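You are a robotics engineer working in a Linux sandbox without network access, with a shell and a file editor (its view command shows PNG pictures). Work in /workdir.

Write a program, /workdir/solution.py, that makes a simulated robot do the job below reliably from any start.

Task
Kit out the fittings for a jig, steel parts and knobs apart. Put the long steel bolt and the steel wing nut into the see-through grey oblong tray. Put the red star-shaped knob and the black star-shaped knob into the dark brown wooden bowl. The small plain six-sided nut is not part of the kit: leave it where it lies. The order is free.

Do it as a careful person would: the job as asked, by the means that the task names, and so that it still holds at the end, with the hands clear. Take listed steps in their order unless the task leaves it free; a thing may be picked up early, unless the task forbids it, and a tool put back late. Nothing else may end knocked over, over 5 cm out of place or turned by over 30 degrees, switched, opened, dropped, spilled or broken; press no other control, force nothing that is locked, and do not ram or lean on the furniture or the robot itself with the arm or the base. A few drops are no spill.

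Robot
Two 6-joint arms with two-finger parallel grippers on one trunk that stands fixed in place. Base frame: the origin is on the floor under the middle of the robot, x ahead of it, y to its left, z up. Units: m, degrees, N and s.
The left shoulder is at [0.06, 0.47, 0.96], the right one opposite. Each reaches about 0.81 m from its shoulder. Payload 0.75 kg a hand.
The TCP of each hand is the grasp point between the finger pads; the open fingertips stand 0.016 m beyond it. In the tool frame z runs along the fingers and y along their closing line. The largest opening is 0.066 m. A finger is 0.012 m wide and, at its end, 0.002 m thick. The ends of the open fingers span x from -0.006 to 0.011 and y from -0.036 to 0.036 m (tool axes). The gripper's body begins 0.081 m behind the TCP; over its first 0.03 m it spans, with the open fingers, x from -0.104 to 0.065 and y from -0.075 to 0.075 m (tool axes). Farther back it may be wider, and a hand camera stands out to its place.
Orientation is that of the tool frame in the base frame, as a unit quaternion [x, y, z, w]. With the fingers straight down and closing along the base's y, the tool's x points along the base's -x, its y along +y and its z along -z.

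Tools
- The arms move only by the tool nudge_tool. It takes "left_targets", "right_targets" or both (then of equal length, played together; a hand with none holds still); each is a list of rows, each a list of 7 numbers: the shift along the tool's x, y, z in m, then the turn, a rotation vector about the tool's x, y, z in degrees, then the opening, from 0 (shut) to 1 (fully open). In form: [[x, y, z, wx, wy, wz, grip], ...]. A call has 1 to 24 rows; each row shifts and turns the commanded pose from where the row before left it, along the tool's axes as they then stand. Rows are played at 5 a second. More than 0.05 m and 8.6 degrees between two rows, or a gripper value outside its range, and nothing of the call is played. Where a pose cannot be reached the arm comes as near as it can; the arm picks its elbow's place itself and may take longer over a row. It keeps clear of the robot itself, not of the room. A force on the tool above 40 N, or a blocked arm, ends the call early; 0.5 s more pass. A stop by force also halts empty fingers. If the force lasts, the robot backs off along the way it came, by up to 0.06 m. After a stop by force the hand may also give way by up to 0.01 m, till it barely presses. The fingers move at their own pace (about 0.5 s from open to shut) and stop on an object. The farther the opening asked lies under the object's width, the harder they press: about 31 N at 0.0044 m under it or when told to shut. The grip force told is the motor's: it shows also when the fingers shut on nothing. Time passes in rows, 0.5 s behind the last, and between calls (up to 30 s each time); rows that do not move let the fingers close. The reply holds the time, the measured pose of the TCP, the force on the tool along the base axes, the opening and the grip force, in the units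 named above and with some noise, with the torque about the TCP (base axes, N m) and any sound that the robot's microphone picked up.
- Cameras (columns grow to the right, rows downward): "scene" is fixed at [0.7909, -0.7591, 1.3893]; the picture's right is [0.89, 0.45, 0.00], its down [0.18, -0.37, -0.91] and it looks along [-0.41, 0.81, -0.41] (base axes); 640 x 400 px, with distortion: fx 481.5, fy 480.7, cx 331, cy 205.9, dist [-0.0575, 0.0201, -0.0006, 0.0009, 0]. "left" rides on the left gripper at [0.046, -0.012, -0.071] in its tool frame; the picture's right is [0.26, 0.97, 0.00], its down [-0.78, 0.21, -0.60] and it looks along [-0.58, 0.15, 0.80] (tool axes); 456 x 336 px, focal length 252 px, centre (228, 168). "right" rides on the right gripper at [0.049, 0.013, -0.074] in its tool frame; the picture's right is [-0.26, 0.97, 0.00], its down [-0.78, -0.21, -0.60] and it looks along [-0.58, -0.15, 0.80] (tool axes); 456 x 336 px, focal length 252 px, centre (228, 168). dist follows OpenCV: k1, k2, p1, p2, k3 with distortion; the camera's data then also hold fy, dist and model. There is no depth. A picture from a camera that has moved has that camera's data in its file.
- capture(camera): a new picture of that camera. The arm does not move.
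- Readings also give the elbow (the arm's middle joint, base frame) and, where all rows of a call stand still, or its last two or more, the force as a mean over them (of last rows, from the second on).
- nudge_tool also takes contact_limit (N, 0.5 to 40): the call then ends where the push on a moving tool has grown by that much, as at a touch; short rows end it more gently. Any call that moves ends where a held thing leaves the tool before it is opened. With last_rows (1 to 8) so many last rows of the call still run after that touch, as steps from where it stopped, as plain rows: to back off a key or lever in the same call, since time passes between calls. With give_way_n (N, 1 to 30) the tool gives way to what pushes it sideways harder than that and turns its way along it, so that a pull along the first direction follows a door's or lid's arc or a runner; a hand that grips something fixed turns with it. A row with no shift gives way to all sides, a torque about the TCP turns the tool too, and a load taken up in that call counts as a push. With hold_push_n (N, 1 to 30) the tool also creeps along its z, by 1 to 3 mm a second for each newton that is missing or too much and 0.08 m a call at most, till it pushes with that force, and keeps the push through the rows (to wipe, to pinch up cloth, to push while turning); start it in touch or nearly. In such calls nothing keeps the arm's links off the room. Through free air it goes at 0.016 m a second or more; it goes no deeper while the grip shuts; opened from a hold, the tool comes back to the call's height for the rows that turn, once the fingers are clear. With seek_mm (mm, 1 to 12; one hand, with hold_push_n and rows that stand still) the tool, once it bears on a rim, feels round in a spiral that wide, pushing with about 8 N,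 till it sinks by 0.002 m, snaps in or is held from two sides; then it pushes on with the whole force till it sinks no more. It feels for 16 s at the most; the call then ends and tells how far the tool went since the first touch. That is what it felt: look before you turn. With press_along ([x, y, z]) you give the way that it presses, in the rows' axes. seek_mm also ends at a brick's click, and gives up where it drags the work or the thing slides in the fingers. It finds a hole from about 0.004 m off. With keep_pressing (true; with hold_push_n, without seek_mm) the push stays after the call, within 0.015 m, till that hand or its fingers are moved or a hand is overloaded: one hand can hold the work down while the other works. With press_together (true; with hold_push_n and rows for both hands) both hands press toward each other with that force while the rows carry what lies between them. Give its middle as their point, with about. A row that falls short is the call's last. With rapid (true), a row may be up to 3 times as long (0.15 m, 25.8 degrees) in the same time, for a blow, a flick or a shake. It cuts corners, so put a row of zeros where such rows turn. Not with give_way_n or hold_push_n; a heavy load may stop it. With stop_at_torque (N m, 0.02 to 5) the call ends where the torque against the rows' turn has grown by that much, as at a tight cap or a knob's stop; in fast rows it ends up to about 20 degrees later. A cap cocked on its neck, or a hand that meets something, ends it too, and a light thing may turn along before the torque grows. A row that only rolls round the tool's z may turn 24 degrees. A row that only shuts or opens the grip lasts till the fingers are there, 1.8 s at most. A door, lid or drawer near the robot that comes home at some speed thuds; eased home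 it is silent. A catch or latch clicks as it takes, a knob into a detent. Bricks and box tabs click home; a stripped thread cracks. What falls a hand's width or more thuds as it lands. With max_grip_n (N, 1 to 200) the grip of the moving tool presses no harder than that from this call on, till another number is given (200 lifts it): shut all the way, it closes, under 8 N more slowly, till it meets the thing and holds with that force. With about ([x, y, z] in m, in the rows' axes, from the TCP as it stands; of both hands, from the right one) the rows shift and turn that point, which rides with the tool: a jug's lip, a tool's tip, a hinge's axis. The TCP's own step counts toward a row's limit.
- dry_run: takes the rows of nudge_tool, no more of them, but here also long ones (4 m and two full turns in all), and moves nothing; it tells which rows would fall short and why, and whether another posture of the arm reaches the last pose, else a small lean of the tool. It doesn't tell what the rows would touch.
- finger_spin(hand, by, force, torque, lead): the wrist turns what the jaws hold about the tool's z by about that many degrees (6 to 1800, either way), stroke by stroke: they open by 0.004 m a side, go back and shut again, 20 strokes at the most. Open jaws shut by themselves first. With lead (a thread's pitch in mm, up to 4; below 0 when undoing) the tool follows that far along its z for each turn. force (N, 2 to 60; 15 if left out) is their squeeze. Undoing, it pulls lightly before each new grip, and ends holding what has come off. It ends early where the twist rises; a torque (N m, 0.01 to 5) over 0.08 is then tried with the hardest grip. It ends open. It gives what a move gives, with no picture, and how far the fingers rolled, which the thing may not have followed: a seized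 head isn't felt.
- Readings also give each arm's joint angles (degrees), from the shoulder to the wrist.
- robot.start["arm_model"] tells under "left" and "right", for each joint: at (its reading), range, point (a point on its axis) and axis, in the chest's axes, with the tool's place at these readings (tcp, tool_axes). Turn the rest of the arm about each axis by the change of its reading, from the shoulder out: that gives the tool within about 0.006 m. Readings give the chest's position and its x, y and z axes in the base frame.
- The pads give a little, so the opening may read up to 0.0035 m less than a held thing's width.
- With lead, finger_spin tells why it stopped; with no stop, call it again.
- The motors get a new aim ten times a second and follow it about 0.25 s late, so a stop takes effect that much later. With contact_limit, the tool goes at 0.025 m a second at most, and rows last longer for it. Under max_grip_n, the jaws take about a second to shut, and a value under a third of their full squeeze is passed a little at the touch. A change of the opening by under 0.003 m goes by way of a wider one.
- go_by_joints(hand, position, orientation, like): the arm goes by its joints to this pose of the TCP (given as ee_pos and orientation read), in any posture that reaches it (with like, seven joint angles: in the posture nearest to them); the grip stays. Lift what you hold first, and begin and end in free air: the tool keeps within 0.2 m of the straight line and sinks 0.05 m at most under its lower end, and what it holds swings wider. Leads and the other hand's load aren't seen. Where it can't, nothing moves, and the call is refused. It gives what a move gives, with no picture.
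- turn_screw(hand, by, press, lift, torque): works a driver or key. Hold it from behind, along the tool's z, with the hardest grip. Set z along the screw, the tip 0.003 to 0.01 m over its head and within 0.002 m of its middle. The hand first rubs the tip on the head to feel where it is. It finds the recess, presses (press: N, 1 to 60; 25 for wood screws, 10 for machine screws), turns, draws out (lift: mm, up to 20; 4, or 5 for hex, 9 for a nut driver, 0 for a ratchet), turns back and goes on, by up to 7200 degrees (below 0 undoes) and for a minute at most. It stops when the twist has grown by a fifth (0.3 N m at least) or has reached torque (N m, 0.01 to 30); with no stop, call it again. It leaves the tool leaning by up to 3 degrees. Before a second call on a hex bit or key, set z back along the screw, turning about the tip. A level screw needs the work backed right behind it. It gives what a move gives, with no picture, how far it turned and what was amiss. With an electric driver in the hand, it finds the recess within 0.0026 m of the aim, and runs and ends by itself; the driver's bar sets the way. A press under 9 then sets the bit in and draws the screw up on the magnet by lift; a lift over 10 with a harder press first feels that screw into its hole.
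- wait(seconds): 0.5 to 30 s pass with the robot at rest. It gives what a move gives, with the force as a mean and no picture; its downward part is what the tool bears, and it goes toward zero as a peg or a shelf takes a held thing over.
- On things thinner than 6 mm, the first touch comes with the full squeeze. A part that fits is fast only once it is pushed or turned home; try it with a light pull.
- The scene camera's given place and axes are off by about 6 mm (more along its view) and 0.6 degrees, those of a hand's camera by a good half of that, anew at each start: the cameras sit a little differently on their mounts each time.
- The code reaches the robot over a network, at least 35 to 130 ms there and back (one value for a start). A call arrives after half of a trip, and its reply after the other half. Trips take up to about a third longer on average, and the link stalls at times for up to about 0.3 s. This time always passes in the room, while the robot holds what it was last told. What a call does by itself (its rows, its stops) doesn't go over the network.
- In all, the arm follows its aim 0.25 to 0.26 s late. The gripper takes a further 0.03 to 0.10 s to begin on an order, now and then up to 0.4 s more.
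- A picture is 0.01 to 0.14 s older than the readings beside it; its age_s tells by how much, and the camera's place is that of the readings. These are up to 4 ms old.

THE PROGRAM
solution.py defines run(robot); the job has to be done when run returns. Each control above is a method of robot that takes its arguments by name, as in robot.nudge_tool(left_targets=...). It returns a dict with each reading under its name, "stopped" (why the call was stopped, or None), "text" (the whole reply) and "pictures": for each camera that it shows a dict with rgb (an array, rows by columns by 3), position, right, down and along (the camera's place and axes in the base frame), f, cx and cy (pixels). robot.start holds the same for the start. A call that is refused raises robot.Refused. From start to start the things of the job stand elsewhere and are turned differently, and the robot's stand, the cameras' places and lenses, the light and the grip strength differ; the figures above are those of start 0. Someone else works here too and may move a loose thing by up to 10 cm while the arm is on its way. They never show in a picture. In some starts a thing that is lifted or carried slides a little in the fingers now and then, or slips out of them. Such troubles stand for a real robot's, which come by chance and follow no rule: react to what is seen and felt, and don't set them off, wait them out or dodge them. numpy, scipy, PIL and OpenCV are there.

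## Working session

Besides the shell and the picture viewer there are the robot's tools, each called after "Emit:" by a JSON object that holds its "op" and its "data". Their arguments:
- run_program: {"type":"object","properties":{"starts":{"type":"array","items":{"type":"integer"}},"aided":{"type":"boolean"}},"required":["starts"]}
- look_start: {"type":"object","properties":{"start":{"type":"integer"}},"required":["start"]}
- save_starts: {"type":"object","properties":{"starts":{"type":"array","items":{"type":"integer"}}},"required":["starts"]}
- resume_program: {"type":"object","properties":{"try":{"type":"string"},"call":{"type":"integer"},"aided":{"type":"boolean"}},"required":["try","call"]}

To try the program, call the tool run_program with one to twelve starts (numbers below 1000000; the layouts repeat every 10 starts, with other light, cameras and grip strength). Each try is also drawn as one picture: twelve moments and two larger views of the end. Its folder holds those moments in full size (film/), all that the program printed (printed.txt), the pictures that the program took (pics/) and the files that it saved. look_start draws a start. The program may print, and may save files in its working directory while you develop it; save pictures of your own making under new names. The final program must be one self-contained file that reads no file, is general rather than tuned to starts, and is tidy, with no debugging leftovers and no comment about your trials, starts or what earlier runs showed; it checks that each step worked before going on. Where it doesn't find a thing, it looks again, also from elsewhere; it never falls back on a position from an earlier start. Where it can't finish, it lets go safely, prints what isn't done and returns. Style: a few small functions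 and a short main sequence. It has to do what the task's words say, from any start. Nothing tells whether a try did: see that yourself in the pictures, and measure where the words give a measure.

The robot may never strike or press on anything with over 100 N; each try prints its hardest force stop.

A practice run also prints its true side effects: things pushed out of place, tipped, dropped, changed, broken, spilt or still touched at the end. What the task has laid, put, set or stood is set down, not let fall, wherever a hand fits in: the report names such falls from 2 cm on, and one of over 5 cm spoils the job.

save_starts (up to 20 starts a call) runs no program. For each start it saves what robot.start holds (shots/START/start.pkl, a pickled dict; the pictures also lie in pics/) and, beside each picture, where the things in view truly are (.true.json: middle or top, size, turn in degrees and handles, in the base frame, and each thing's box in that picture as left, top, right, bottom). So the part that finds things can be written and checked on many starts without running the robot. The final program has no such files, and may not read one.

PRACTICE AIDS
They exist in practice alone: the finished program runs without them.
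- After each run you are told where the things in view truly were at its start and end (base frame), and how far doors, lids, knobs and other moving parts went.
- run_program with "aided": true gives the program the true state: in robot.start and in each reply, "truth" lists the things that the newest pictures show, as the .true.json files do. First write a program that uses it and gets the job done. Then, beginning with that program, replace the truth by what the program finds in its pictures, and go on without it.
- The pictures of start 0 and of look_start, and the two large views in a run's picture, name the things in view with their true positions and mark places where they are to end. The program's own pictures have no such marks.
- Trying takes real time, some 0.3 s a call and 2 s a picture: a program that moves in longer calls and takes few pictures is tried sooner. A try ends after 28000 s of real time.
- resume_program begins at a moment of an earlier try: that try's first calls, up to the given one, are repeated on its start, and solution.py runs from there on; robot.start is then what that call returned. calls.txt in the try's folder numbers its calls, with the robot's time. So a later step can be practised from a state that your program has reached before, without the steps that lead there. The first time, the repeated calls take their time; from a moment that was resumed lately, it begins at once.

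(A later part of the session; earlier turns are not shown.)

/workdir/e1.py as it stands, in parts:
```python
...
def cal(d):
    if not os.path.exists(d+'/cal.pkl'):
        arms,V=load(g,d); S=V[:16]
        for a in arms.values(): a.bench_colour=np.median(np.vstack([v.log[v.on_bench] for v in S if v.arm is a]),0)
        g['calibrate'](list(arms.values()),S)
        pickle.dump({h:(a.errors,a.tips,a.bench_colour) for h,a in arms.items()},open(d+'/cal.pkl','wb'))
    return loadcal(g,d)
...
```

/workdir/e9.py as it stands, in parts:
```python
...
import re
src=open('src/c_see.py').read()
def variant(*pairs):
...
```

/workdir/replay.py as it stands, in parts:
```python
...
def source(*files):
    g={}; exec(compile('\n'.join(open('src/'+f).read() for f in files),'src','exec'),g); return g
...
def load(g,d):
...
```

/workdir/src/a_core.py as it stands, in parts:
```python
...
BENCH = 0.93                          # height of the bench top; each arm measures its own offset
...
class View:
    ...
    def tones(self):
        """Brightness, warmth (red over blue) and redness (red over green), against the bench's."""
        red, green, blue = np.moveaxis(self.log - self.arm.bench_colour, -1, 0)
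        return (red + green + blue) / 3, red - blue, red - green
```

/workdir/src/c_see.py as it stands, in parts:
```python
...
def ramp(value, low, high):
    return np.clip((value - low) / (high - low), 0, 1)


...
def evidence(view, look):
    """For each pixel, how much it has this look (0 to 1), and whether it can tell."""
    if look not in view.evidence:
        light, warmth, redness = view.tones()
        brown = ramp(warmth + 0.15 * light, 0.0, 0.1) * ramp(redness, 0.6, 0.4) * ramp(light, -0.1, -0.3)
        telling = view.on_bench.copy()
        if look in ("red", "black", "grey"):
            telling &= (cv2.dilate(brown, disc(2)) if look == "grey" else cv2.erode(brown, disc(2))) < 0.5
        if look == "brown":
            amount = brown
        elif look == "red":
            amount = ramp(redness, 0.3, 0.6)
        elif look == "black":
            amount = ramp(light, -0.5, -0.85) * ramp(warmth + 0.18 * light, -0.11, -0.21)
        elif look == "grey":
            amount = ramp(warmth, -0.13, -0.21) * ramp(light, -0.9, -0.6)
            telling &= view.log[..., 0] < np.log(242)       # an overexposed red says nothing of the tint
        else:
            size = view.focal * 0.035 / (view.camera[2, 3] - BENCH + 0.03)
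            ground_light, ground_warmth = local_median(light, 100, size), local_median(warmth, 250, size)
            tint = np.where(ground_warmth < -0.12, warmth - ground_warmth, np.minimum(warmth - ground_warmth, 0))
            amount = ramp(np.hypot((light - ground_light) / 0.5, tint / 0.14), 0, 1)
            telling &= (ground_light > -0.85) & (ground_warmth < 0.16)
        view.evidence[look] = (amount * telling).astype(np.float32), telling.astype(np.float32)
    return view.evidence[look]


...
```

```bash
cd /workdir; grep -v "    go " runs/012_start46/printed.txt | head -120; ls runs/012_start46; ls runs/012_start41 runs/012_start42; tail -5 runs/012_start41/printed.txt runs/012_start42/printed.txt
```

```text
[34 48s] extent 0.338 -0.536 0.545
[34 48s]   cand tray 0 [ 0.407 -0.149  0.562  0.   ] 0.92/2.6
[34 48s]   cand bowl 0 [0.382 0.034 0.    0.   ] 0.89/2.4
[34 48s]   cand red knob 0 [0.375 0.221 0.    0.   ] 0.84/2.8
[34 48s]   cand black knob 0 [0.479 0.153 0.    0.   ] 0.78/2.9
[34 48s]   cand nut 0 [ 0.563 -0.048  0.     0.   ] 0.72/2.9
[34 48s]   cand wing nut 0 [ 0.571 -0.243  2.243  0.   ] 0.69/2.0
[34 48s]   cand bolt 0 [ 0.378 -0.295  4.213  0.   ] 0.67/3.0
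[34 48s]  grasp bolt right margin 3 tilt 10 heading 59 yaw 241 open 0.066 D 0.384
[41 80s]   follow tray [0.  0.6 1.4 0. ] 0.92/1.0
[42 80s]   follow bolt [-0.4 -1.3 -0.7  0. ] 0.73/1.0
[44 83s]   follow bolt [0.  0.4 0.7 0. ] 0.72/1.0
[46 86s]   follow bolt [0. 0. 0. 0.] 0.67/1.0
[49 89s]   follow bolt [-0.9 -0.9  0.7  0. ] 0.67/1.0
[50 92s]  gripped bolt 0.0085 21.3 at [ 5.6  0.4 11.2]
[50 92s]  release cost 5.8 tilt 12 load [-0.03  -0.019  0.012] bottom 0.004 D 0.446 back 0.000 wide 0.004
[54 98s]   follow tray [0.  0.  2.1 0. ] 0.94/0.9
[57 102s]   follow tray [ 1.3 -2.6  2.1  0. ] 0.95/0.7
[66 112s]   follow tray [-2.6 -1.3 -0.4  0. ] 0.93/1.0
[66 112s]   inside bolt 0 [ 3.820e-01 -1.650e-01  3.865e+00  2.000e-03] 0.54/1.0 [array([3., 0., 2.])]
[66 112s]   inside bolt 0 [ 0.483 -0.122  1.52   0.002] 0.38/1.0 [array([107.,  49.,   2.])]
[66 112s]  grasp wing nut right margin 3 tilt 20 heading -41 yaw 129 open 0.066 D 0.564
[71 122s]   follow tray [1.9 0.  0.4 0. ] 0.93/1.0
[72 122s]   follow wing nut [ 0.5  1.4 -1.4  0. ] 0.85/1.0
[74 125s]   follow wing nut [-0.5  1.   0.   0. ] 0.83/1.0
[78 131s]   follow wing nut [ 0.   0.5 -1.4  0. ] 0.78/1.0
[81 136s]   follow wing nut [0.  0.5 0.  0. ] 0.77/1.0
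[82 139s]  gripped wing nut 0.0118 21.2 at [ 5.4  0.8 12.5]
[82 139s]  release cost 6.2 tilt 20 load [0.031 0.019 0.012] bottom 0.004 D 0.475 back 0.000 wide 0.003
[86 148s]   follow tray [3.2 0.6 0.  0. ] 0.94/0.9
[89 151s]   follow tray [ 5.1 -1.3  2.5  0. ] 0.94/0.7
[98 163s]   follow tray [2.6 0.  0.  0. ] 0.93/0.4
[98 163s]   inside wing nut 0 [ 0.437 -0.132  0.698  0.002] 0.48/1.0 [array([2., 0., 2.])]
[98 163s]  grasp red knob left margin 3 tilt 10 heading -38 yaw 0 open 0.066 D 0.420
[105 175s]   follow bowl [ 1.8 -3.2  0.   0. ] 0.86/1.0
[106 175s]   follow red knob [ 1.1 -1.2  0.   0. ] 0.85/1.0
[108 178s]   follow red knob [-1.1  0.6  0.   0. ] 0.86/1.0
[110 182s]   follow red knob [0.  0.6 0.  0. ] 0.88/1.0
[112 185s]   follow red knob [0. 0. 0. 0.] 0.88/1.0
[113 189s]  gripped red knob 0.0069 20.9 at [ 3.4 -0.3  8.6]
[113 189s]  release cost 14.9 tilt 12 load [0.022 0.    0.026] bottom 0.012 D 0.559 back 0.003 wide 0.015
[118 197s]   follow bowl [ 1.8 -1.8  0.   0. ] 0.88/1.0
[122 203s]   follow bowl [ 2.3 -0.5  0.   0. ] 0.84/0.8
[132 218s]   follow bowl [-0.5 -0.9  0.   0. ] 0.88/0.7
[132 218s]   inside red knob 0 [0.39  0.035 0.    0.01 ] 0.89/1.0 [array([-13.,   1.,  10.])]
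[132 218s]  grasp black knob left margin 3 tilt 10 heading -37 yaw 0 open 0.066 D 0.532
[136 225s]   follow bowl [ 0.9 -1.8  0.   0. ] 0.80/1.0
[137 225s]   follow black knob [0.6 0.6 0.  0. ] 0.86/1.0
[141 233s]   follow black knob [ 0.  -0.6  0.   0. ] 0.87/1.0
[143 242s]   follow black knob [0. 0. 0. 0.] 0.86/1.0
[147 249s]   follow black knob [-0.6  0.   0.   0. ] 0.87/1.0
[148 258s]  gripped black knob 0.0067 20.9 at [ 3.1 -1.   7. ]
[148 258s]  release cost 21.6 tilt 24 load [-0.017  0.024  0.035] bottom 0.018 D 0.476 back 0.000 wide 0.001
[153 272s]   follow bowl [ 1.8 -0.9  0.   0. ] 0.74/1.0
[157 277s]   follow bowl [ 0.9 12.3  0.   0. ] 0.69/0.8
[166 292s]   follow bowl [-0.5 -0.5  0.   0. ] 0.85/0.9
[166 292s]   inside black knob 1 [0.359 0.056 2.12  0.01 ] 0.22/0.9 [array([-6.,  1., 24.])]
black knob: it is not seen in the bowl
[173 306s]   cand black knob 1 [0.371 0.052 1.569 0.   ] 0.38/2.0
[176 312s]   cand black knob 1 [0.369 0.054 1.869 0.   ] 0.33/3.0
[176 312s]   inside black knob 1 [0.361 0.056 2.168 0.01 ] 0.24/2.9 []
[180 319s]   cand black knob 1 [0.363 0.054 2.17  0.   ] 0.36/1.0
[186 332s]   cand black knob 1 [0.37  0.053 1.645 0.   ] 0.41/3.0
[186 332s]   inside black knob 1 [0.362 0.057 2.193 0.01 ] 0.30/2.9 []
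[191 342s]   cand black knob 1 [0.363 0.054 2.144 0.   ] 0.31/0.9
[195 349s]   cand black knob 1 [0.363 0.054 2.144 0.   ] 0.31/0.9
[198 357s]   cand black knob 1 [0.363 0.051 2.393 0.   ] 0.45/1.6
[198 357s]   inside black knob 1 [0.362 0.057 2.319 0.01 ] 0.39/1.8 []
[203 367s]   follow bowl [-0.5  0.5  0.   0. ] 0.85/1.0
[203 367s]   inside black knob 1 [0.359 0.055 2.144 0.01 ] 0.20/0.9 [array([-3., -2.,  0.])]
black knob: it is not seen in the bowl
[215 389s]   inside black knob 1 [0.362 0.058 2.145 0.01 ] 0.25/3.0 []
[226 410s]   cand black knob 1 [0.37  0.054 1.795 0.   ] 0.33/3.0
[226 410s]   inside black knob 1 [0.363 0.058 2.094 0.01 ] 0.24/2.9 []
[238 434s]   cand black knob 1 [0.363 0.053 2.319 0.   ] 0.44/1.5
[238 434s]   inside black knob 1 [0.363 0.059 2.243 0.01 ] 0.35/1.9 []
[243 443s]   follow bowl [ 0.  -0.5  0.   0. ] 0.85/1.0
[243 443s]   inside black knob 1 [0.356 0.074 2.318 0.01 ] 0.31/0.3 [array([-7., 15.,  0.])]
black knob: it is not seen in the bowl
[248 451s]   cand black knob 1 [0.369 0.057 1.97  0.   ] 0.35/1.0
[256 466s]   inside black knob 1 [0.364 0.059 2.043 0.01 ] 0.27/3.0 []
[263 479s]   cand black knob 0 [0.365 0.062 0.    0.   ] 0.33/1.1
[266 485s]   inside black knob 1 [0.363 0.057 2.119 0.01 ] 0.27/2.9 []
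[276 507s]   cand black knob 1 [0.363 0.053 2.244 0.   ] 0.36/1.6
[276 507s]   inside black knob 1 [0.362 0.059 2.094 0.01 ] 0.27/1.9 []
black knob: the left arm was stopped: stopped in row 13 (left hand): the force on the tool passed its limit at 40 N (the readings are from after the stop) (hand on the other arm); the commanded pose is now the measured one
[363 703s]   inside black knob 1 [0.362 0.057 2.193 0.01 ] 0.24/3.0 []
[370 718s]   cand black knob 1 [0.37  0.051 1.569 0.   ] 0.34/2.0
[373 725s]   cand black knob 1 [0.37  0.054 1.795 0.   ] 0.30/3.0
[373 725s]   inside black knob 1 [0.362 0.057 2.194 0.01 ] 0.24/2.9 []
[378 735s]   cand black knob 1 [0.363 0.053 2.219 0.   ] 0.30/0.9
[381 742s]   cand black knob 1 [0.363 0.053 2.219 0.   ] 0.30/0.9
[384 749s]   cand black knob 1 [0.363 0.052 2.344 0.   ] 0.39/1.5
[384 749s]   inside black knob 1 [0.363 0.059 2.243 0.01 ] 0.38/1.4 []
[389 760s]   cand black knob 0 [0.372 0.063 0.    0.   ] 0.78/0.3
[392 766s]   cand black knob 0 [0.372 0.063 0.    0.   ] 0.78/0.3
[396 775s]   cand black knob 0 [0.372 0.063 0.    0.   ] 0.78/0.3
[396 775s]   inside black knob 0 [0.372 0.055 0.    0.01 ] 0.78/0.3 []
black knob: the left arm was stopped: stopped in row 19 (left hand): the force on the tool passed its limit at 40 N (the readings are from after the stop) (hand on the other arm); the commanded pose is now the measured one
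[470 951s]   inside black knob 1 [0.363 0.058 2.195 0.01 ] 0.24/3.0 []
[481 977s]   inside black knob 1 [0.363 0.058 2.094 0.01 ] 0.24/2.9 []
[485 987s]   cand black knob 1 [0.363 0.053 2.194 0.   ] 0.33/0.9
[488 994s]   cand black knob 1 [0.363 0.053 2.194 0.   ] 0.33/0.9
[491 1002s]   cand black knob 1 [0.363 0.052 2.268 0.   ] 0.43/1.6
[491 1002s]   inside black knob 1 [0.364 0.059 2.169 0.01 ] 0.40/1.6 []
[496 1012s]   cand black knob 0 [0.371 0.065 0.    0.   ] 0.83/0.2
[499 1019s]   cand black knob 0 [0.371 0.065 0.    0.   ] 0.83/0.2
[502 1026s]   cand black knob 0 [0.371 0.065 0.    0.   ] 0.83/0.2
[502 1026s]   inside black knob 0 [0.371 0.056 0.    0.01 ] 0.82/0.2 []
black knob: the left arm was stopped: stopped in row 12 (left hand): the force on the tool passed its limit at 40 N (the readings are from after the stop) (hand on the other arm); the commanded pose is now the measured one
[577 1205s]   inside black knob 1 [0.364 0.058 2.119 0.01 ] 0.25/3.0 []
[587 1232s]   cand black knob 1 [0.371 0.055 1.893 0.   ] 0.32/3.0
[587 1232s]   inside black knob 1 [0.363 0.057 2.119 0.01 ] 0.23/2.9 []
[591 1244s]   cand black knob 1 [0.363 0.053 2.296 0.   ] 0.33/0.9
[595 1255s]   cand black knob 1 [0.363 0.053 2.296 0.   ] 0.33/0.9
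[598 1264s]   cand black knob 1 [0.362 0.053 2.169 0.   ] 0.38/1.6
[598 1264s]   inside black knob 1 [0.363 0.059 2.145 0.01 ] 0.38/1.6 []
[603 1278s]   cand black knob 0 [0.372 0.063 0.    0.   ] 0.92/0.2
[606 1284s]   cand black knob 0 [0.372 0.063 0.    0.   ] 0.92/0.2
[610 1294s]   cand black knob 0 [0.372 0.063 0.    0.   ] 0.92/0.2
calls.txt
film
film.png
log.pkl
pics
printed.txt
solution.py
runs/012_start41:
pics
printed.txt
solution.py

runs/012_start42:
pics
printed.txt
solution.pytail: option used in invalid context -- 5
```

```bash
cd /workdir; cat e7.py e1.py replay.py; grep -n "\[34[0-9] \|\[35[0-3] " runs/012_start46/printed.txt
```

```text
# e7.py out DIR:call:look ...   (rgb + evidence, two per row)
import sys; from e1 import *
rows=[];cache={}
for spec in sys.argv[2:]:
    d,c,look=spec.split(':'); d=glob.glob(f'runs/{d}')[0]
    if d not in cache: cache[d]=cal(d)
    arms,V=cache[d]; v=next(v for v in V if v.call==int(c)) if int(c)>0 else V[-int(c)]
    am,te=g['evidence'](v,look); e=np.dstack([(am*255).astype('u1')]*3); e[te==0]=(120,0,0)
    rows.append(np.hstack([cv2.putText(v.rgb[...,::-1].copy(),spec,(5,18),0,.6,(0,0,255),2),e]))
if len(rows)%2: rows.append(rows[0]*0)
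cv2.imwrite(f'v/{sys.argv[1]}.png',np.vstack([np.hstack(rows[i:i+2]) for i in range(0,len(rows),2)]))
# evidence montage:  e1.py DIR out call:look[:x,y,turn] ...
from replay import *
import cv2,os
g=source('a_core.py','b_calib.py','c_see.py'); g['DEBUG']=print
def cal(d):
    if not os.path.exists(d+'/cal.pkl'):
        arms,V=load(g,d); S=V[:16]
        for a in arms.values(): a.bench_colour=np.median(np.vstack([v.log[v.on_bench] for v in S if v.arm is a]),0)
        g['calibrate'](list(arms.values()),S)
        pickle.dump({h:(a.errors,a.tips,a.bench_colour) for h,a in arms.items()},open(d+'/cal.pkl','wb'))
    return loadcal(g,d)
if __name__=='__main__':
    arms,V=cal(sys.argv[1]); rows=[]
    print({h:np.exp(a.bench_colour) for h,a in arms.items()})
    for spec in sys.argv[3:]:
        c,look=spec.split(':'); v=next(v for v in V if v.call==int(c)); am,te=g['evidence'](v,look); l,w,r=v.tones()
        gr=lambda x:np.dstack([np.clip(x,0,255).astype('u1')]*3)
        e=gr(am*255); e[te==0]=(0,0,120)
        rows.append(np.hstack([cv2.putText(v.rgb[...,::-1].copy(),spec,(5,18),0,.6,(0,0,255),2),gr(128+w*400),e[...,::-1]]))
    cv2.imwrite(f'v/{sys.argv[2]}.png',np.vstack(rows))
import pickle,sys,time,glob
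import numpy as np
np.set_printoptions(suppress=True,precision=2,linewidth=170)
def source(*files):
    g={}; exec(compile('\n'.join(open('src/'+f).read() for f in files),'src','exec'),g); return g
class Fake:
    def __init__(s,start): s.start=start
    def capture(s,camera): return s.next
def load(g,d):
    L=pickle.load(open(d+'/log.pkl','rb')); rb=Fake(L[0][2])
    arms={h:g['Arm'](rb,h) for h in('right','left')}; V=[]; T={}
    for i,(n,k,o) in enumerate(L[1:]):
        if 'left_ee_pos' in o:
            for a in arms.values(): a.reply=o
        if n=='capture' and k['camera']!='scene':
            rb.next=o; v=g['View'](arms[k['camera']],*([arms['left' if k['camera']=='right' else 'right']] if len(V)>=16 and arms['left'].tips is not None else [])); v.truth=[t for t in o.get('truth',[]) if 'size' in t]; v.call=i+1; V.append(v)
    return arms,V
RUNS=[f'runs/005_start{s}' for s in (0,1,2,3,5,6,7,8,9,14)]
def loadcal(g,d):
    arms,V=load(g,d)
    for h,(e,t,b) in pickle.load(open(d+'/cal.pkl','rb')).items(): arms[h].errors,arms[h].tips,arms[h].bench_colour=e,t,b
    return load2(g,d,arms)
def load2(g,d,arms):
    L=pickle.load(open(d+'/log.pkl','rb')); rb=arms['left'].robot; V=[]
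    for i,(n,k,o) in enumerate(L[1:]):
        if 'left_ee_pos' in o:
            for a in arms.values(): a.reply=o
        if n=='capture' and k['camera']!='scene':
            rb.next=o; v=g['View'](arms[k['camera']],*([arms['left' if k['camera']=='right' else 'right']] if len(V)>=16 and arms['left'].tips is not None else [])); v.truth=[t for t in o.get('truth',[]) if 'size' in t]; v.call=i+1; V.append(v)
    return arms,V
317:[340 651s]    go left err [-0.2 -0.3 -1.1] turn 0.5 D 0.558 F [-23.9, 8.8, -14.0] open 0.0658 
318:[342 657s]    go left err [-0.  -2.2 -9.1] turn 2.4 D 0.580 F [-25.2, 17.8, -14.5] open 0.0658 
319:[343 658s]    go left err [ 2.7 -2.9 -2.2] turn 0.2 D 0.580 F [29.1, -19.5, 13.6] open 0.0658 
320:[345 664s]    go left err [-6.1  5.3 20. ] turn 5.0 D 0.567 F [-23.2, -2.7, -12.4] open 0.0658 
321:[346 666s]    go left err [ 0.6  1.4 -1.4] turn 0.5 D 0.567 F [-27.3, 1.5, -13.3] open 0.0658 
322:[348 673s]    go left err [ 62.9 114.3  13.6] turn 7.7 D 0.574 F [18.1, -17.4, 14.5] open 0.0658 stopped in row 16 (left hand): the force on the tool passed its limit at 40 N (the readings are from after the stop) (hand on the other arm); the commanded pose is now the measured one
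323:[349 676s]    go left err [ 70.6 107.1  18.5] turn 8.9 D 0.574 F [3.4, -3.3, 1.3] open 0.0658 stopped in row 9 (left hand): the force on the tool passed its limit at 40 N (the readings are from after the stop) (hand on the other arm); the commanded pose is now the measured one
324:[350 679s]    go left err [ 74.2 103.2  18.2] turn 9.7 D 0.574 F [-11.2, 11.2, -8.9] open 0.0658 stopped in row 13 (left hand): the force on the tool passed its limit at 40 N (the readings are from after the stop) (hand on the other arm); the commanded pose is now the measured one
326:[351 682s]    go right err [ 12.8 -16.3  15.6] turn 5.0 D 0.492 F [2.4, 0.0, -8.8] open 0.0657 
327:[352 684s]    go right err [0.7 0.9 7.5] turn 1.3 D 0.492 F [6.2, 11.9, 13.7] open 0.0657 
328:[353 685s]    go right err [-1.7 -0.4  0.5] turn 0.3 D 0.492 F [1.3, 2.1, 4.5] open 0.0657 
```

```bash
cd /workdir; python3 e7.py a 012_start46:166:black 012_start46:176:black 012_start46:203:black 012_start46:198:black; for s in 41 42; do tail -n 4 runs/012_start$s/printed.txt; done; sed -n 300,316p runs/012_start46/printed.txt; sed -n 335,352p runs/012_start46/calls.txt | cut -c1-200
```

```text
[143 232s]    go left err [-0.2  1.  -0.9] turn 0.3 D 0.502 F [-0.7, 0.4, -9.7] open 0.0246 
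[145 235s]    go right err [ 2.9 -1.6  0.2] turn 0.7 D 0.555 F [-8.1, -15.1, -14.7] open 0.0658 
[146 236s]    go right err [-1.6 -0.1  1.6] turn 0.5 D 0.555 F [9.3, 17.7, 13.4] open 0.0658 
[147 237s]    go left err [ 1.3  2.4 -1.8] turn 0.2 D 0.544 F [-16.1, 11.2, -10.3] open 0.0662 
[115 183s]    go left err [-0.8 -1.1  0.4] turn 0.3 D 0.468 F [-14.5, 9.0, -4.6] open 0.0661 
[116 183s]   follow bowl [1.4 0.  0.  0. ] 0.95/1.0
[117 183s]   follow red knob [-2.3  0.   0.   0. ] 0.86/1.0
[118 187s]    go left err [ 0.8 -1.4  0.3] turn 0.4 D 0.485 F [-13.8, 9.3, -1.0] open 0.0661 
[317 602s]    go right err [2.3 1.  0.9] turn 0.8 D 0.543 F [18.4, 8.2, 11.3] open 0.066 
[319 606s]    go right err [ 0.7  2.5 -0.2] turn 1.9 D 0.545 F [18.3, 7.9, 10.3] open 0.066 
[320 607s]    go right err [-2.1 -2.1  1.3] turn 0.5 D 0.545 F [-17.7, -6.9, -15.7] open 0.066 
[322 613s]    go right err [-0.3  0.4  0.1] turn 2.9 D 0.552 F [-7.9, -4.8, -4.1] open 0.066 
[323 614s]    go right err [-0.2  0.2  1.7] turn 0.6 D 0.552 F [22.1, 10.0, 14.3] open 0.066 
[325 619s]    go left err [-1.8  5.2  6.6] turn 1.5 D 0.550 F [-7.2, 6.8, -7.7] open 0.0658 
[326 620s]    go left err [-2.2  1.7  5.6] turn 0.5 D 0.550 F [-13.2, 16.7, -15.4] open 0.0658 
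[327 623s]    go right err [-1.   0.   7.5] turn 2.4 D 0.555 F [-11.5, -6.1, -1.6] open 0.066 
[328 624s]    go right err [-0.6 -1.4 -2.2] turn 0.5 D 0.555 F [-14.3, -7.4, -5.6] open 0.066 
[330 629s]    go right err [ 1.7 -6.4 17.9] turn 3.4 D 0.584 F [-29.3, -4.9, -12.9] open 0.066 
[331 631s]    go right err [ 0.   0.1 -0.7] turn 0.3 D 0.584 F [-32.1, -6.7, -12.1] open 0.066 
[333 636s]    go right err [-6.5  1.   9.4] turn 1.5 D 0.572 F [-17.6, -23.3, -9.4] open 0.066 
[334 638s]    go right err [0.6 1.2 1. ] turn 0.4 D 0.572 F [3.3, 5.7, 7.5] open 0.066 
[336 644s]    go right err [-3.9 -0.2 10.9] turn 2.2 D 0.576 F [-11.7, -14.9, -10.2] open 0.066 
[337 645s]    go right err [-0.9 -1.1  7. ] turn 0.9 D 0.576 F [-18.6, -23.5, -13.0] open 0.066 
[338 646s]    go right err [ 1.6 -1.   1.1] turn 0.2 D 0.576 F [-14.4, -17.5, -7.1] open 0.066 
[339 650s]    go left err [-8.7  7.4 15.4] turn 2.1 D 0.558 F [-23.1, 5.8, -14.3] open 0.0658 
335 638.2 s capture
336 643.6 s nudge_tool
337 644.9 s nudge_tool
338 646.2 s nudge_tool
339 649.5 s nudge_tool
340 650.8 s nudge_tool
341 651.2 s capture
342 656.6 s nudge_tool
343 657.9 s nudge_tool
344 658.3 s capture
345 664.3 s nudge_tool
346 665.6 s nudge_tool
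347 666.0 s capture
348 673.0 s nudge_tool
349 675.5 s nudge_tool
350 678.8 s nudge_tool
351 682.4 s nudge_tool
352 683.7 s nudge_tool
```

View /workdir/v/a.png

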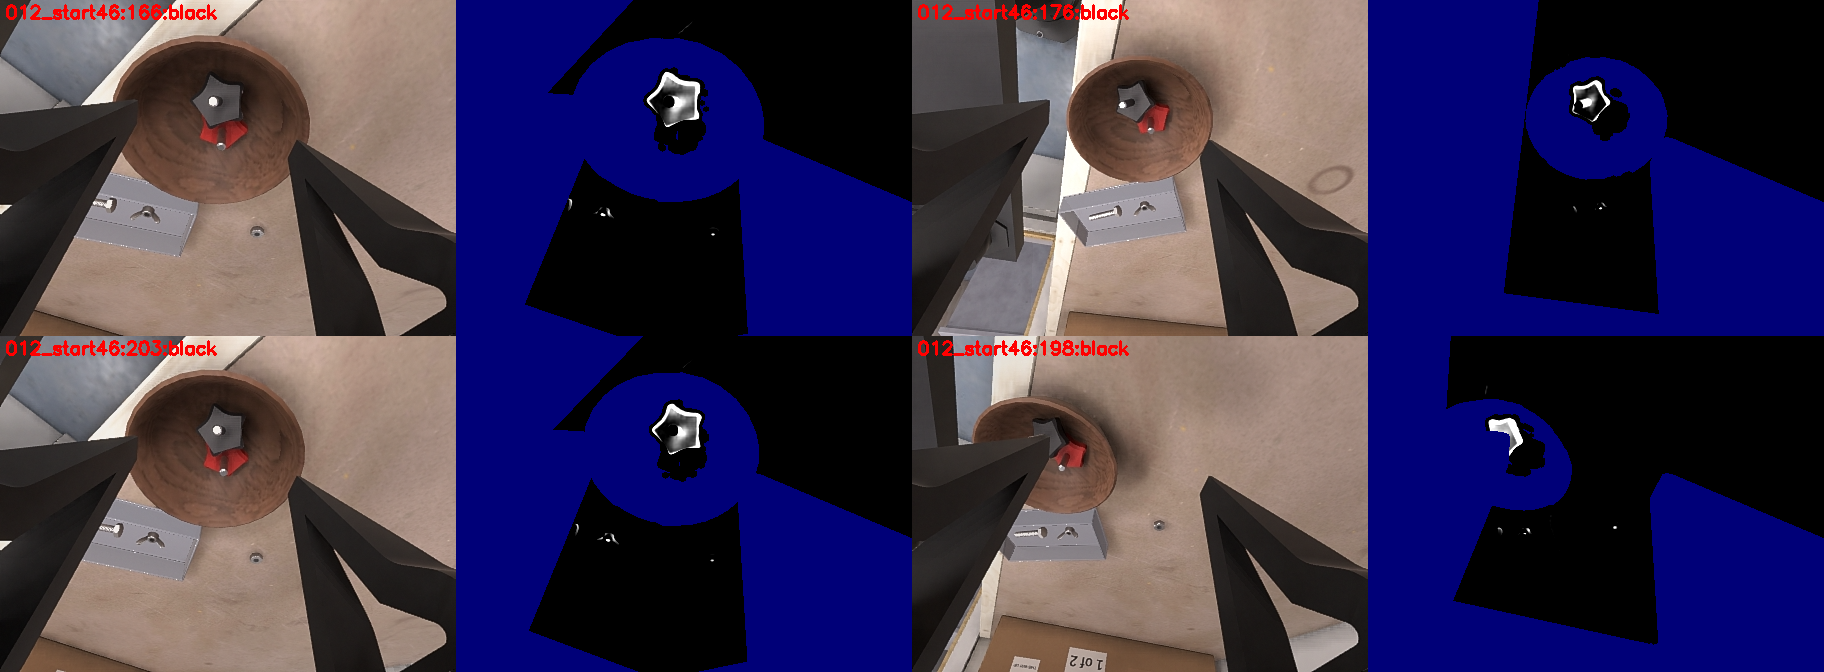

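```bash
cd /workdir; cat > e11.py <<'E'
from e1 import *
for d,c,pts in [('012_start46',166,[(225,100),(228,110),(205,95),(220,88),(150,200),(180,225),(170,100),(260,100),(230,135)]),('012_start46',176,[(228,100),(222,110),(225,92),(200,200),(250,190),(180,100)])]:
    arms,V=cal('runs/'+d); v=next(v for v in V if v.call==c); l,w,r=v.tones()
    for x,y in pts: print(c,(x,y),v.rgb[y,x],'l %.2f w %.2f r %.2f'%(l[y,x],w[y,x],r[y,x]), 'w+.18l %.2f'%(w[y,x]+.18*l[y,x]))
E
python3 e11.py; grep -h "inside black" runs/012_start{38,39,40,43,44,45,47}/printed.txt runs/010_*/printed.txt | cut -c1-150; ls runs
```

```text
166 (225, 100) [66 62 63] l -0.85 w -0.21 r -0.10 w+.18l -0.36
166 (228, 110) [84 78 79] l -0.62 w -0.20 r -0.09 w+.18l -0.31
166 (205, 95) [93 88 90] l -0.51 w -0.22 r -0.10 w+.18l -0.31
166 (220, 88) [86 80 81] l -0.60 w -0.21 r -0.10 w+.18l -0.31
166 (150, 200) [144 140 148] l -0.06 w -0.28 r -0.14 w+.18l -0.30
166 (180, 225) [152 146 153] l -0.02 w -0.26 r -0.12 w+.18l -0.27
166 (170, 100) [61 41 32] l -1.20 w 0.33 r 0.20 w+.18l 0.11
166 (260, 100) [67 45 34] l -1.17 w 0.38 r 0.22 w+.18l 0.17
166 (230, 135) [136  37  35] l -0.91 w 1.00 r 1.04 w+.18l 0.83
176 (228, 100) [89 83 84] l -0.56 w -0.20 r -0.10 w+.18l -0.30
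176 (222, 110) [86 80 81] l -0.57 w -0.21 r -0.10 w+.18l -0.31
176 (225, 92) [91 86 87] l -0.55 w -0.21 r -0.10 w+.18l -0.31
176 (200, 200) [154 149 158] l 0.00 w -0.28 r -0.13 w+.18l -0.28
176 (250, 190) [152 147 155] l -0.01 w -0.28 r -0.13 w+.18l -0.28
176 (180, 100) [58 38 29] l -1.27 w 0.36 r 0.23 w+.18l 0.13
[205 369s]   inside black knob 0 [0.513 0.109 0.    0.01 ] 0.80/1.0 [array([ 1., -3., 10.])]
[224 406s]   inside black knob 0 [0.513 0.11  0.    0.01 ] 0.82/1.0 [array([0., 1., 0.])]
[169 314s]   inside black knob 0 [0.447 0.008 0.    0.01 ] 0.82/1.0 [array([ 15., -12.,  10.])]
[191 354s]   inside black knob 1 [0.438 0.006 5.287 0.01 ] 0.73/1.0 [array([-8., -3., 14.])]
[163 274s]   inside black knob 0 [0.515 0.075 0.    0.01 ] 0.84/1.0 [array([11., -3., 10.])]
[180 319s]   inside black knob 0 [0.516 0.074 0.    0.01 ] 0.82/1.0 [array([ 1., -1.,  0.])]
[165 269s]   inside black knob 0 [0.496 0.138 0.    0.01 ] 0.84/1.0 [array([12., -6., 10.])]
[184 318s]   inside black knob 0 [0.495 0.138 0.    0.01 ] 0.84/1.0 [array([-0., -0.,  0.])]
[154 264s]   inside black knob 0 [ 0.395 -0.027  0.     0.01 ] 0.85/1.0 [array([ 13., -13.,  10.])]
[171 306s]   inside black knob 0 [ 0.392 -0.019  0.     0.01 ] 0.77/1.0 [array([-3.,  8.,  0.])]
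[159 282s]   inside black knob 1 [0.469 0.094 2.341 0.01 ] 0.48/0.9 [array([ 6., 11., 24.])]
[175 335s]   inside black knob 1 [0.469 0.094 2.393 0.01 ] 0.36/0.9 [array([0., 0., 0.])]
[161 282s]   inside black knob 0 [0.486 0.139 0.    0.01 ] 0.69/1.0 [array([12., -7., 10.])]
[182 343s]   inside black knob 0 [0.484 0.14  0.    0.01 ] 0.57/1.0 [array([-1.,  1.,  0.])]
002_start0
003_start0
003_start4
003_start7
004_start4
004_start6
005_start0
005_start1
005_start14
005_start2
005_start3
005_start5
005_start6
005_start7
005_start8
005_start9
006_start20
007_start21
007_start22
007_start23
007_start24
008_start22
008_start25
008_start26
008_start27
009_start25
009_start26
009_start28
009_start29
010_start30
010_start31
010_start32
010_start33
010_start34
010_start35
010_start36
010_start37
011_start0
011_start3
011_start4
011_start6
012_start38
012_start39
012_start40
012_start41
012_start42
012_start43
012_start44
012_start45
012_start46
012_start47
```

```bash
cd /workdir; python3 - <<'E'
import re
s=open('src/c_see.py').read()
s=s.replace('''        elif look == "black":
            amount = ramp(light, -0.5, -0.85) * ramp(warmth + 0.18 * light, -0.11, -0.21)
''','''        elif look == "black":       # a glossy face may shine grey; amid the bowl's brown that can be nothing else
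            amid = cv2.morphologyEx(brown, cv2.MORPH_CLOSE, np.ones((2 * int(size) + 1,) * 2, np.uint8))
            amount = np.maximum(ramp(light, -0.5, -0.85), amid) * ramp(warmth + 0.18 * light, -0.11, -0.21)
''')
s=s.replace('''            size = view.focal * 0.035 / (view.camera[2, 3] - BENCH + 0.03)
''','')
s=s.replace('''        telling = view.on_bench.copy()
''','''        telling, size = view.on_bench.copy(), view.focal * 0.035 / (view.camera[2, 3] - BENCH + 0.03)
''')
open('src/c_see.py','w').write(s)
E
python3 e7.py a 012_start46:166:black 012_start46:176:black 012_start45:159:black 012_start45:175:black 012_start47:182:black 012_start46:-2:black
```

```text
(no output)
```

View /workdir/v/a.png

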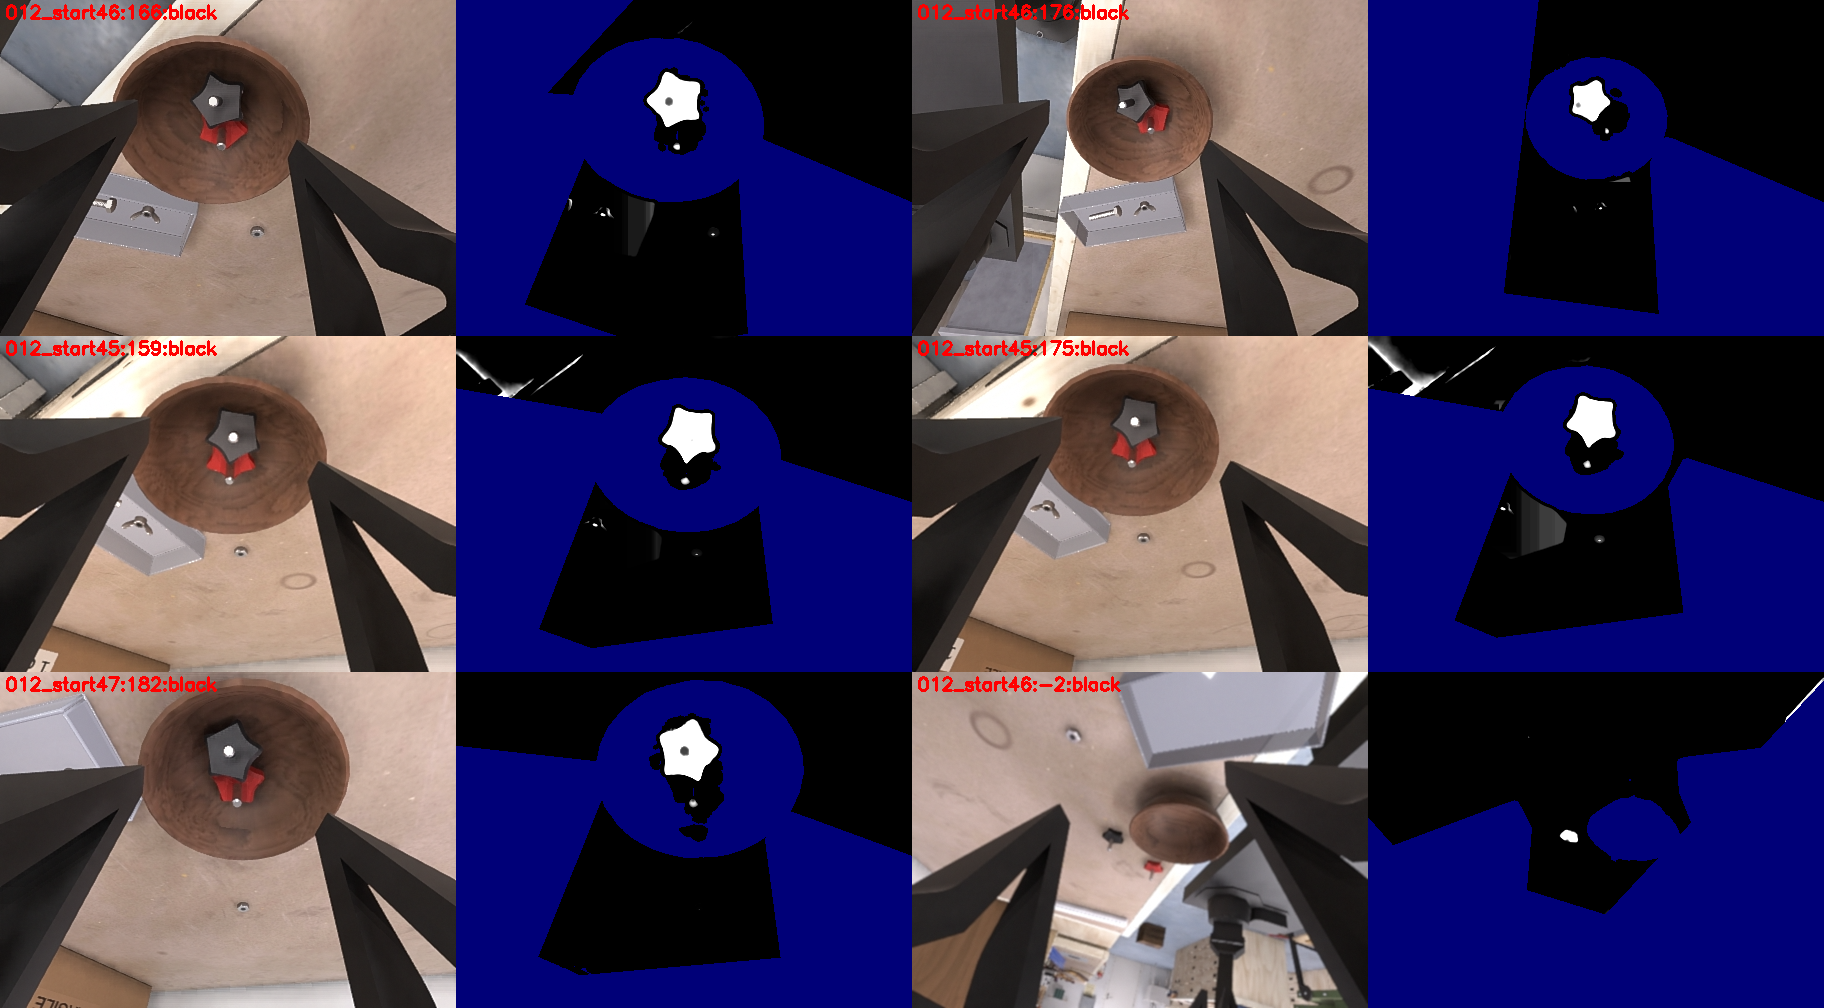

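```bash
cd /workdir; python3 - <<'E'
s=open('src/c_see.py').read()
s=s.replace('''            amid = cv2.morphologyEx(brown, cv2.MORPH_CLOSE, np.ones((2 * int(size) + 1,) * 2, np.uint8))
''','''            outlines, _ = cv2.findContours(np.uint8(brown > 0.5), cv2.RETR_EXTERNAL, cv2.CHAIN_APPROX_SIMPLE)
            amid = cv2.drawContours(np.zeros_like(brown), outlines, -1, 1, cv2.FILLED)
''')
s=s.replace('''        telling, size = view.on_bench.copy(), view.focal * 0.035 / (view.camera[2, 3] - BENCH + 0.03)
''','''        telling = view.on_bench.copy()
''')
s=s.replace('''            ground_light, ground_warmth = local''','''            size = view.focal * 0.035 / (view.camera[2, 3] - BENCH + 0.03)
            ground_light, ground_warmth = local''')
open('src/c_see.py','w').write(s)
E
python3 e7.py a 012_start46:166:black 012_start46:198:black 012_start45:159:black 012_start45:175:black; for n in "black knob" "red knob" "bolt" "wing nut" tray bowl; do echo $n; grep -h "follow $n" runs/009*/printed.txt runs/010*/printed.txt runs/012*/printed.txt | awk '{print $NF}' | sort | head -12 | tr '\n' ' '; echo; done
```

```text
black knob
-0.03/1.0 0.07/0.8 0.10/0.8 0.19/0.8 0.19/0.8 0.19/0.8 0.21/0.8 0.23/0.8 0.25/0.7 0.27/0.7 0.28/0.8 0.32/0.8 
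red knob
0.00/1.0 0.00/1.0 0.83/1.0 0.83/1.0 0.83/1.0 0.83/1.0 0.83/1.0 0.83/1.0 0.83/1.0 0.84/1.0 0.84/1.0 0.84/1.0 
bolt
-0.08/1.0 0.01/1.0 0.03/1.0 0.61/1.0 0.61/1.0 0.62/1.0 0.62/1.0 0.62/1.0 0.63/1.0 0.63/1.0 0.63/1.0 0.63/1.0 
wing nut
0.45/1.0 0.45/1.0 0.47/1.0 0.58/0.4 0.62/0.8 0.62/1.0 0.63/0.6 0.63/0.8 0.63/1.0 0.64/1.0 0.65/1.0 0.66/1.0 
tray
0.72/0.7 0.73/0.7 0.74/0.9 0.74/1.0 0.75/1.0 0.76/1.0 0.77/0.7 0.77/1.0 0.78/1.0 0.79/1.0 0.80/1.0 0.83/0.8 
bowl
0.65/0.7 0.66/0.9 0.66/0.9 0.68/0.8 0.68/0.9 0.69/0.8 0.69/0.8 0.70/0.8 0.71/0.8 0.71/0.8 0.71/1.0 0.71/1.0 
```

View /workdir/v/a.png

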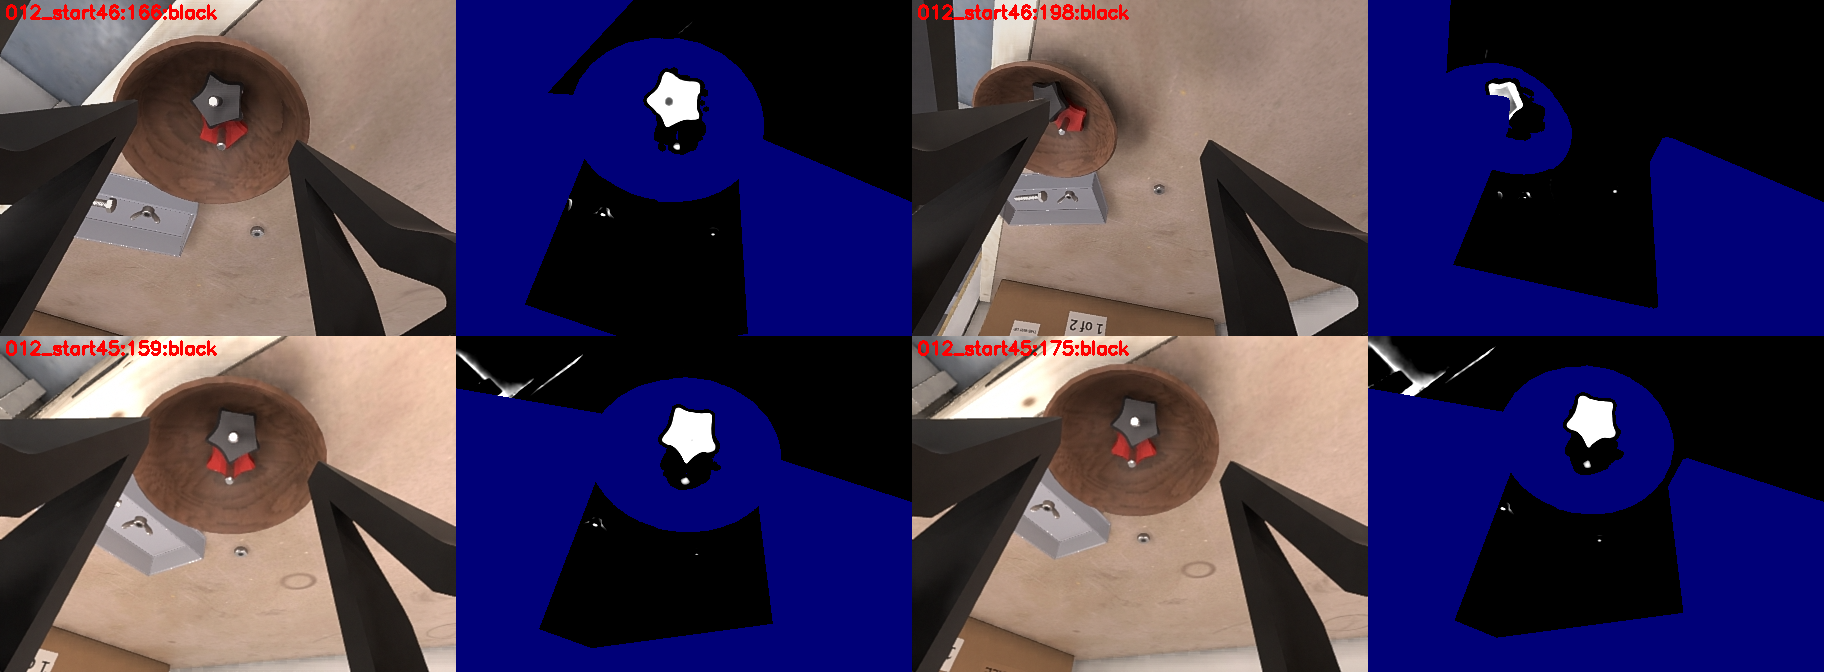

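```bash
cd /workdir; grep -H "follow black" runs/009*/printed.txt runs/010*/printed.txt runs/012*/printed.txt | awk '{print $NF, $1}' | sort | awk '{split($2,a,"/"); if(!(a[2] in s)){s[a[2]]=1; print $1,a[2]}}' | head -8; cat > r3.py <<'E'
import pickle,sys,numpy as np
from scipy.spatial.transform import Rotation as R
np.set_printoptions(suppress=True,precision=3,linewidth=200)
L=pickle.load(open(sys.argv[1]+'/log.pkl','rb'))
for c in map(int,sys.argv[2:]):
    n,k,o=L[c]
    if 'left_ee_pos' not in o: continue
    print(c,n,list(k)[:1],(o['stopped'] or '')[-110:-50])
    for h in('left','right'):
        z=R.from_quat(o[h+'_orientation']).as_matrix()[:,2]
        print('    ',h,np.array(o[h+'_ee_pos']),'z',z,'wrist',np.array(o[h+'_ee_pos'])-.2*z,'elbow',np.array(o[h+'_elbow']))
E
python3 r3.py runs/012_start46 338 340 343 346 348 457 660 927; grep "other arm" runs/012_start46/printed.txt | cut -c1-60
```

```text
-0.03/1.0 009_start28
0.07/0.8 010_start32
0.58/1.0 010_start30
0.72/1.0 010_start37
0.73/1.0 010_start33
0.77/1.0 012_start44
0.80/1.0 009_start25
0.81/1.0 010_start31
338 nudge_tool ['right_targets'] 
     left [0.451 0.081 1.167] z [ 0.506 -0.42  -0.754] wrist [0.35  0.165 1.318] elbow [0.153 0.371 1.235]
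     right [0.466 0.047 1.1  ] z [ 0.499  0.567 -0.655] wrist [ 0.366 -0.066  1.231] elbow [ 0.185 -0.303  1.183]
340 nudge_tool ['left_targets'] 
     left [0.58  0.316 1.101] z [ 0.416 -0.083 -0.905] wrist [0.497 0.333 1.282] elbow [0.217 0.421 1.219]
     right [0.466 0.048 1.1  ] z [ 0.499  0.567 -0.655] wrist [ 0.366 -0.066  1.231] elbow [ 0.186 -0.299  1.18 ]
343 nudge_tool ['left_targets'] 
     left [0.577 0.236 1.091] z [ 0.49   0.186 -0.851] wrist [0.479 0.199 1.261] elbow [0.236 0.355 1.179]
     right [0.466 0.048 1.1  ] z [ 0.499  0.567 -0.655] wrist [ 0.367 -0.066  1.231] elbow [ 0.189 -0.3    1.179]
346 nudge_tool ['left_targets'] 
     left [0.605 0.393 1.086] z [ 0.319 -0.355 -0.879] wrist [0.542 0.464 1.262] elbow [0.251 0.467 1.202]
     right [0.467 0.048 1.099] z [ 0.499  0.567 -0.655] wrist [ 0.367 -0.065  1.231] elbow [ 0.189 -0.3    1.179]
348 nudge_tool ['left_targets'] 0 N (the readings are from after the stop) (hand on the othe
     left [0.521 0.055 1.118] z [ 0.556 -0.47  -0.686] wrist [0.41  0.149 1.255] elbow [0.194 0.35  1.206]
     right [0.485 0.03  1.096] z [ 0.521  0.53  -0.669] wrist [ 0.381 -0.076  1.23 ] elbow [ 0.196 -0.305  1.181]
457 nudge_tool ['left_targets'] 0 N (the readings are from after the stop) (hand on the othe
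     left [0.524 0.059 1.11 ] z [ 0.556 -0.46  -0.692] wrist [0.413 0.151 1.249] elbow [0.191 0.349 1.207]
     right [0.484 0.031 1.095] z [ 0.517  0.535 -0.668] wrist [ 0.38  -0.076  1.229] elbow [ 0.194 -0.306  1.178]
660 nudge_tool ['right_targets'] 0 N (the readings are from after the stop) (hand on the othe
     left [0.457 0.084 1.155] z [ 0.506 -0.405 -0.761] wrist [0.356 0.165 1.307] elbow [0.153 0.375 1.234]
     right [0.464 0.046 1.105] z [ 0.501  0.57  -0.652] wrist [ 0.363 -0.068  1.235] elbow [ 0.186 -0.303  1.184]
927 nudge_tool ['right_targets'] 0 N (the readings are from after the stop) (hand on the othe
     left [ 0.492 -0.005  1.119] z [ 0.543 -0.537 -0.646] wrist [0.383 0.102 1.248] elbow [0.189 0.324 1.196]
     right [ 0.456 -0.01   1.082] z [ 0.447  0.471 -0.76 ] wrist [ 0.366 -0.104  1.234] elbow [ 0.174 -0.333  1.209]
[348 673s]    go left err [ 62.9 114.3  13.6] turn 7.7 D 0.5
[349 676s]    go left err [ 70.6 107.1  18.5] turn 8.9 D 0.5
[350 679s]    go left err [ 74.2 103.2  18.2] turn 9.7 D 0.5
black knob: the left arm was stopped: stopped in row 13 (lef
[457 920s]    go left err [ 66.  117.8   5.7] turn 8.3 D 0.5
[458 922s]    go left err [ 70.5 105.2  18.3] turn 8.5 D 0.5
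[459 927s]    go left err [71.6 87.1 19.2] turn 9.1 D 0.574 
black knob: the left arm was stopped: stopped in row 19 (lef
[562 1172s]    go left err [6.810e+01 1.195e+02 1.000e-01] t
[563 1175s]    go left err [ 73.1 116.6   7.8] turn 9.8 D 0.
[564 1178s]    go left err [ 77.  109.   13.4] turn 10.2 D 0
black knob: the left arm was stopped: stopped in row 12 (lef
[660 1415s]    go right err [-0.4 -2.5  6. ] turn 0.5 D 0.57
[673 1449s]    go left err [ 59.9 112.4  15. ] turn 7.6 D 0.
[674 1452s]    go left err [ 69.5 101.7  18.5] turn 8.8 D 0.
[675 1455s]    go left err [73.7 95.5 19.3] turn 9.4 D 0.574
black knob: the left arm was stopped: stopped in row 14 (lef
[782 1746s]    go left err [ 67.3 122.5  -3. ] turn 8.6 D 0.
[783 1749s]    go left err [ 72.7 115.    4.8] turn 9.3 D 0.
[784 1752s]    go left err [ 76.5 109.8  10.2] turn 10.0 D 0
black knob: the left arm was stopped: stopped in row 12 (lef
[911 2092s]    go left err [ 57.8 101.3  13.9] turn 7.3 D 0.
[927 2112s]    go right err [-124.8  316.4  -15.4] turn 36.5
[928 2114s]    go right err [-133.8  306.1  -23.5] turn 34.8
```

```bash
cd /workdir; cat > r4.py <<'E'
from replay import *
from scipy.spatial import cKDTree
from scipy.spatial.transform import Rotation as R
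g=source('a_core.py')
def cloud(o,h):
    P=g['frame'](o[h+'_ee_pos'],R.from_quat(o[h+'_orientation']).as_rotvec())
    w=P[:3,3]-.2*P[:3,2]; e=np.array(o[h+'_elbow'])
    return np.vstack([g['moved'](P,g['hand_cloud'](.066)),np.linspace(w,e,10)])
for d in sorted(sum([glob.glob('runs/'+a) for a in sys.argv[1:]],[])):
    try: L=pickle.load(open(d+'/log.pkl','rb'))
    except Exception: continue
    r=[]
    for c,(n,k,o) in enumerate(L):
        if n=='nudge_tool':
            a,b=cloud(o,'left'),cloud(o,'right')
            r.append((cKDTree(a).query(b)[0].min(),cKDTree(a[:,:2]).query(b[:,:2])[0].min(),c))
    r=np.array(r); i,j=r[:,0].argmin(),r[:,1].argmin()
    print(d,'3D %.3f at %d'%(r[i,0],r[i,2]),'2D %.3f at %d'%(r[j,1],r[j,2]),flush=True)
E
python3 r4.py '009*' '010*' '011*' '012*'
```

```text
runs/009_start25 3D 0.095 at 3 2D 0.093 at 3
runs/009_start26 3D 0.086 at 161 2D 0.086 at 161
runs/009_start28 3D 0.050 at 167 2D 0.050 at 167
runs/009_start29 3D 0.131 at 171 2D 0.126 at 171
runs/010_start30 3D 0.072 at 176 2D 0.067 at 176
runs/010_start31 3D 0.101 at 192 2D 0.063 at 192
runs/010_start32 3D 0.051 at 389 2D 0.051 at 389
runs/010_start33 3D 0.066 at 168 2D 0.062 at 105
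runs/010_start34 3D 0.008 at 402 2D 0.000 at 111
runs/010_start35 3D 0.079 at 167 2D 0.069 at 189
runs/010_start36 3D 0.100 at 3 2D 0.098 at 3
runs/010_start37 3D 0.058 at 194 2D 0.058 at 194
runs/011_start0 3D 0.002 at 246 2D 0.001 at 246
runs/011_start3 3D 0.073 at 192 2D 0.059 at 64
runs/011_start4 3D 0.137 at 143 2D 0.120 at 171
runs/011_start6 3D 0.108 at 207 2D 0.105 at 219
runs/012_start38 3D 0.054 at 207 2D 0.053 at 206
runs/012_start39 3D 0.138 at 105 2D 0.138 at 105
runs/012_start40 3D 0.063 at 164 2D 0.062 at 164
runs/012_start43 3D 0.069 at 106 2D 0.065 at 106
runs/012_start44 3D 0.120 at 155 2D 0.105 at 155
runs/012_start45 3D 0.103 at 160 2D 0.099 at 50
runs/012_start46 3D 0.001 at 564 2D 0.000 at 336
runs/012_start47 3D 0.065 at 163 2D 0.064 at 163
```

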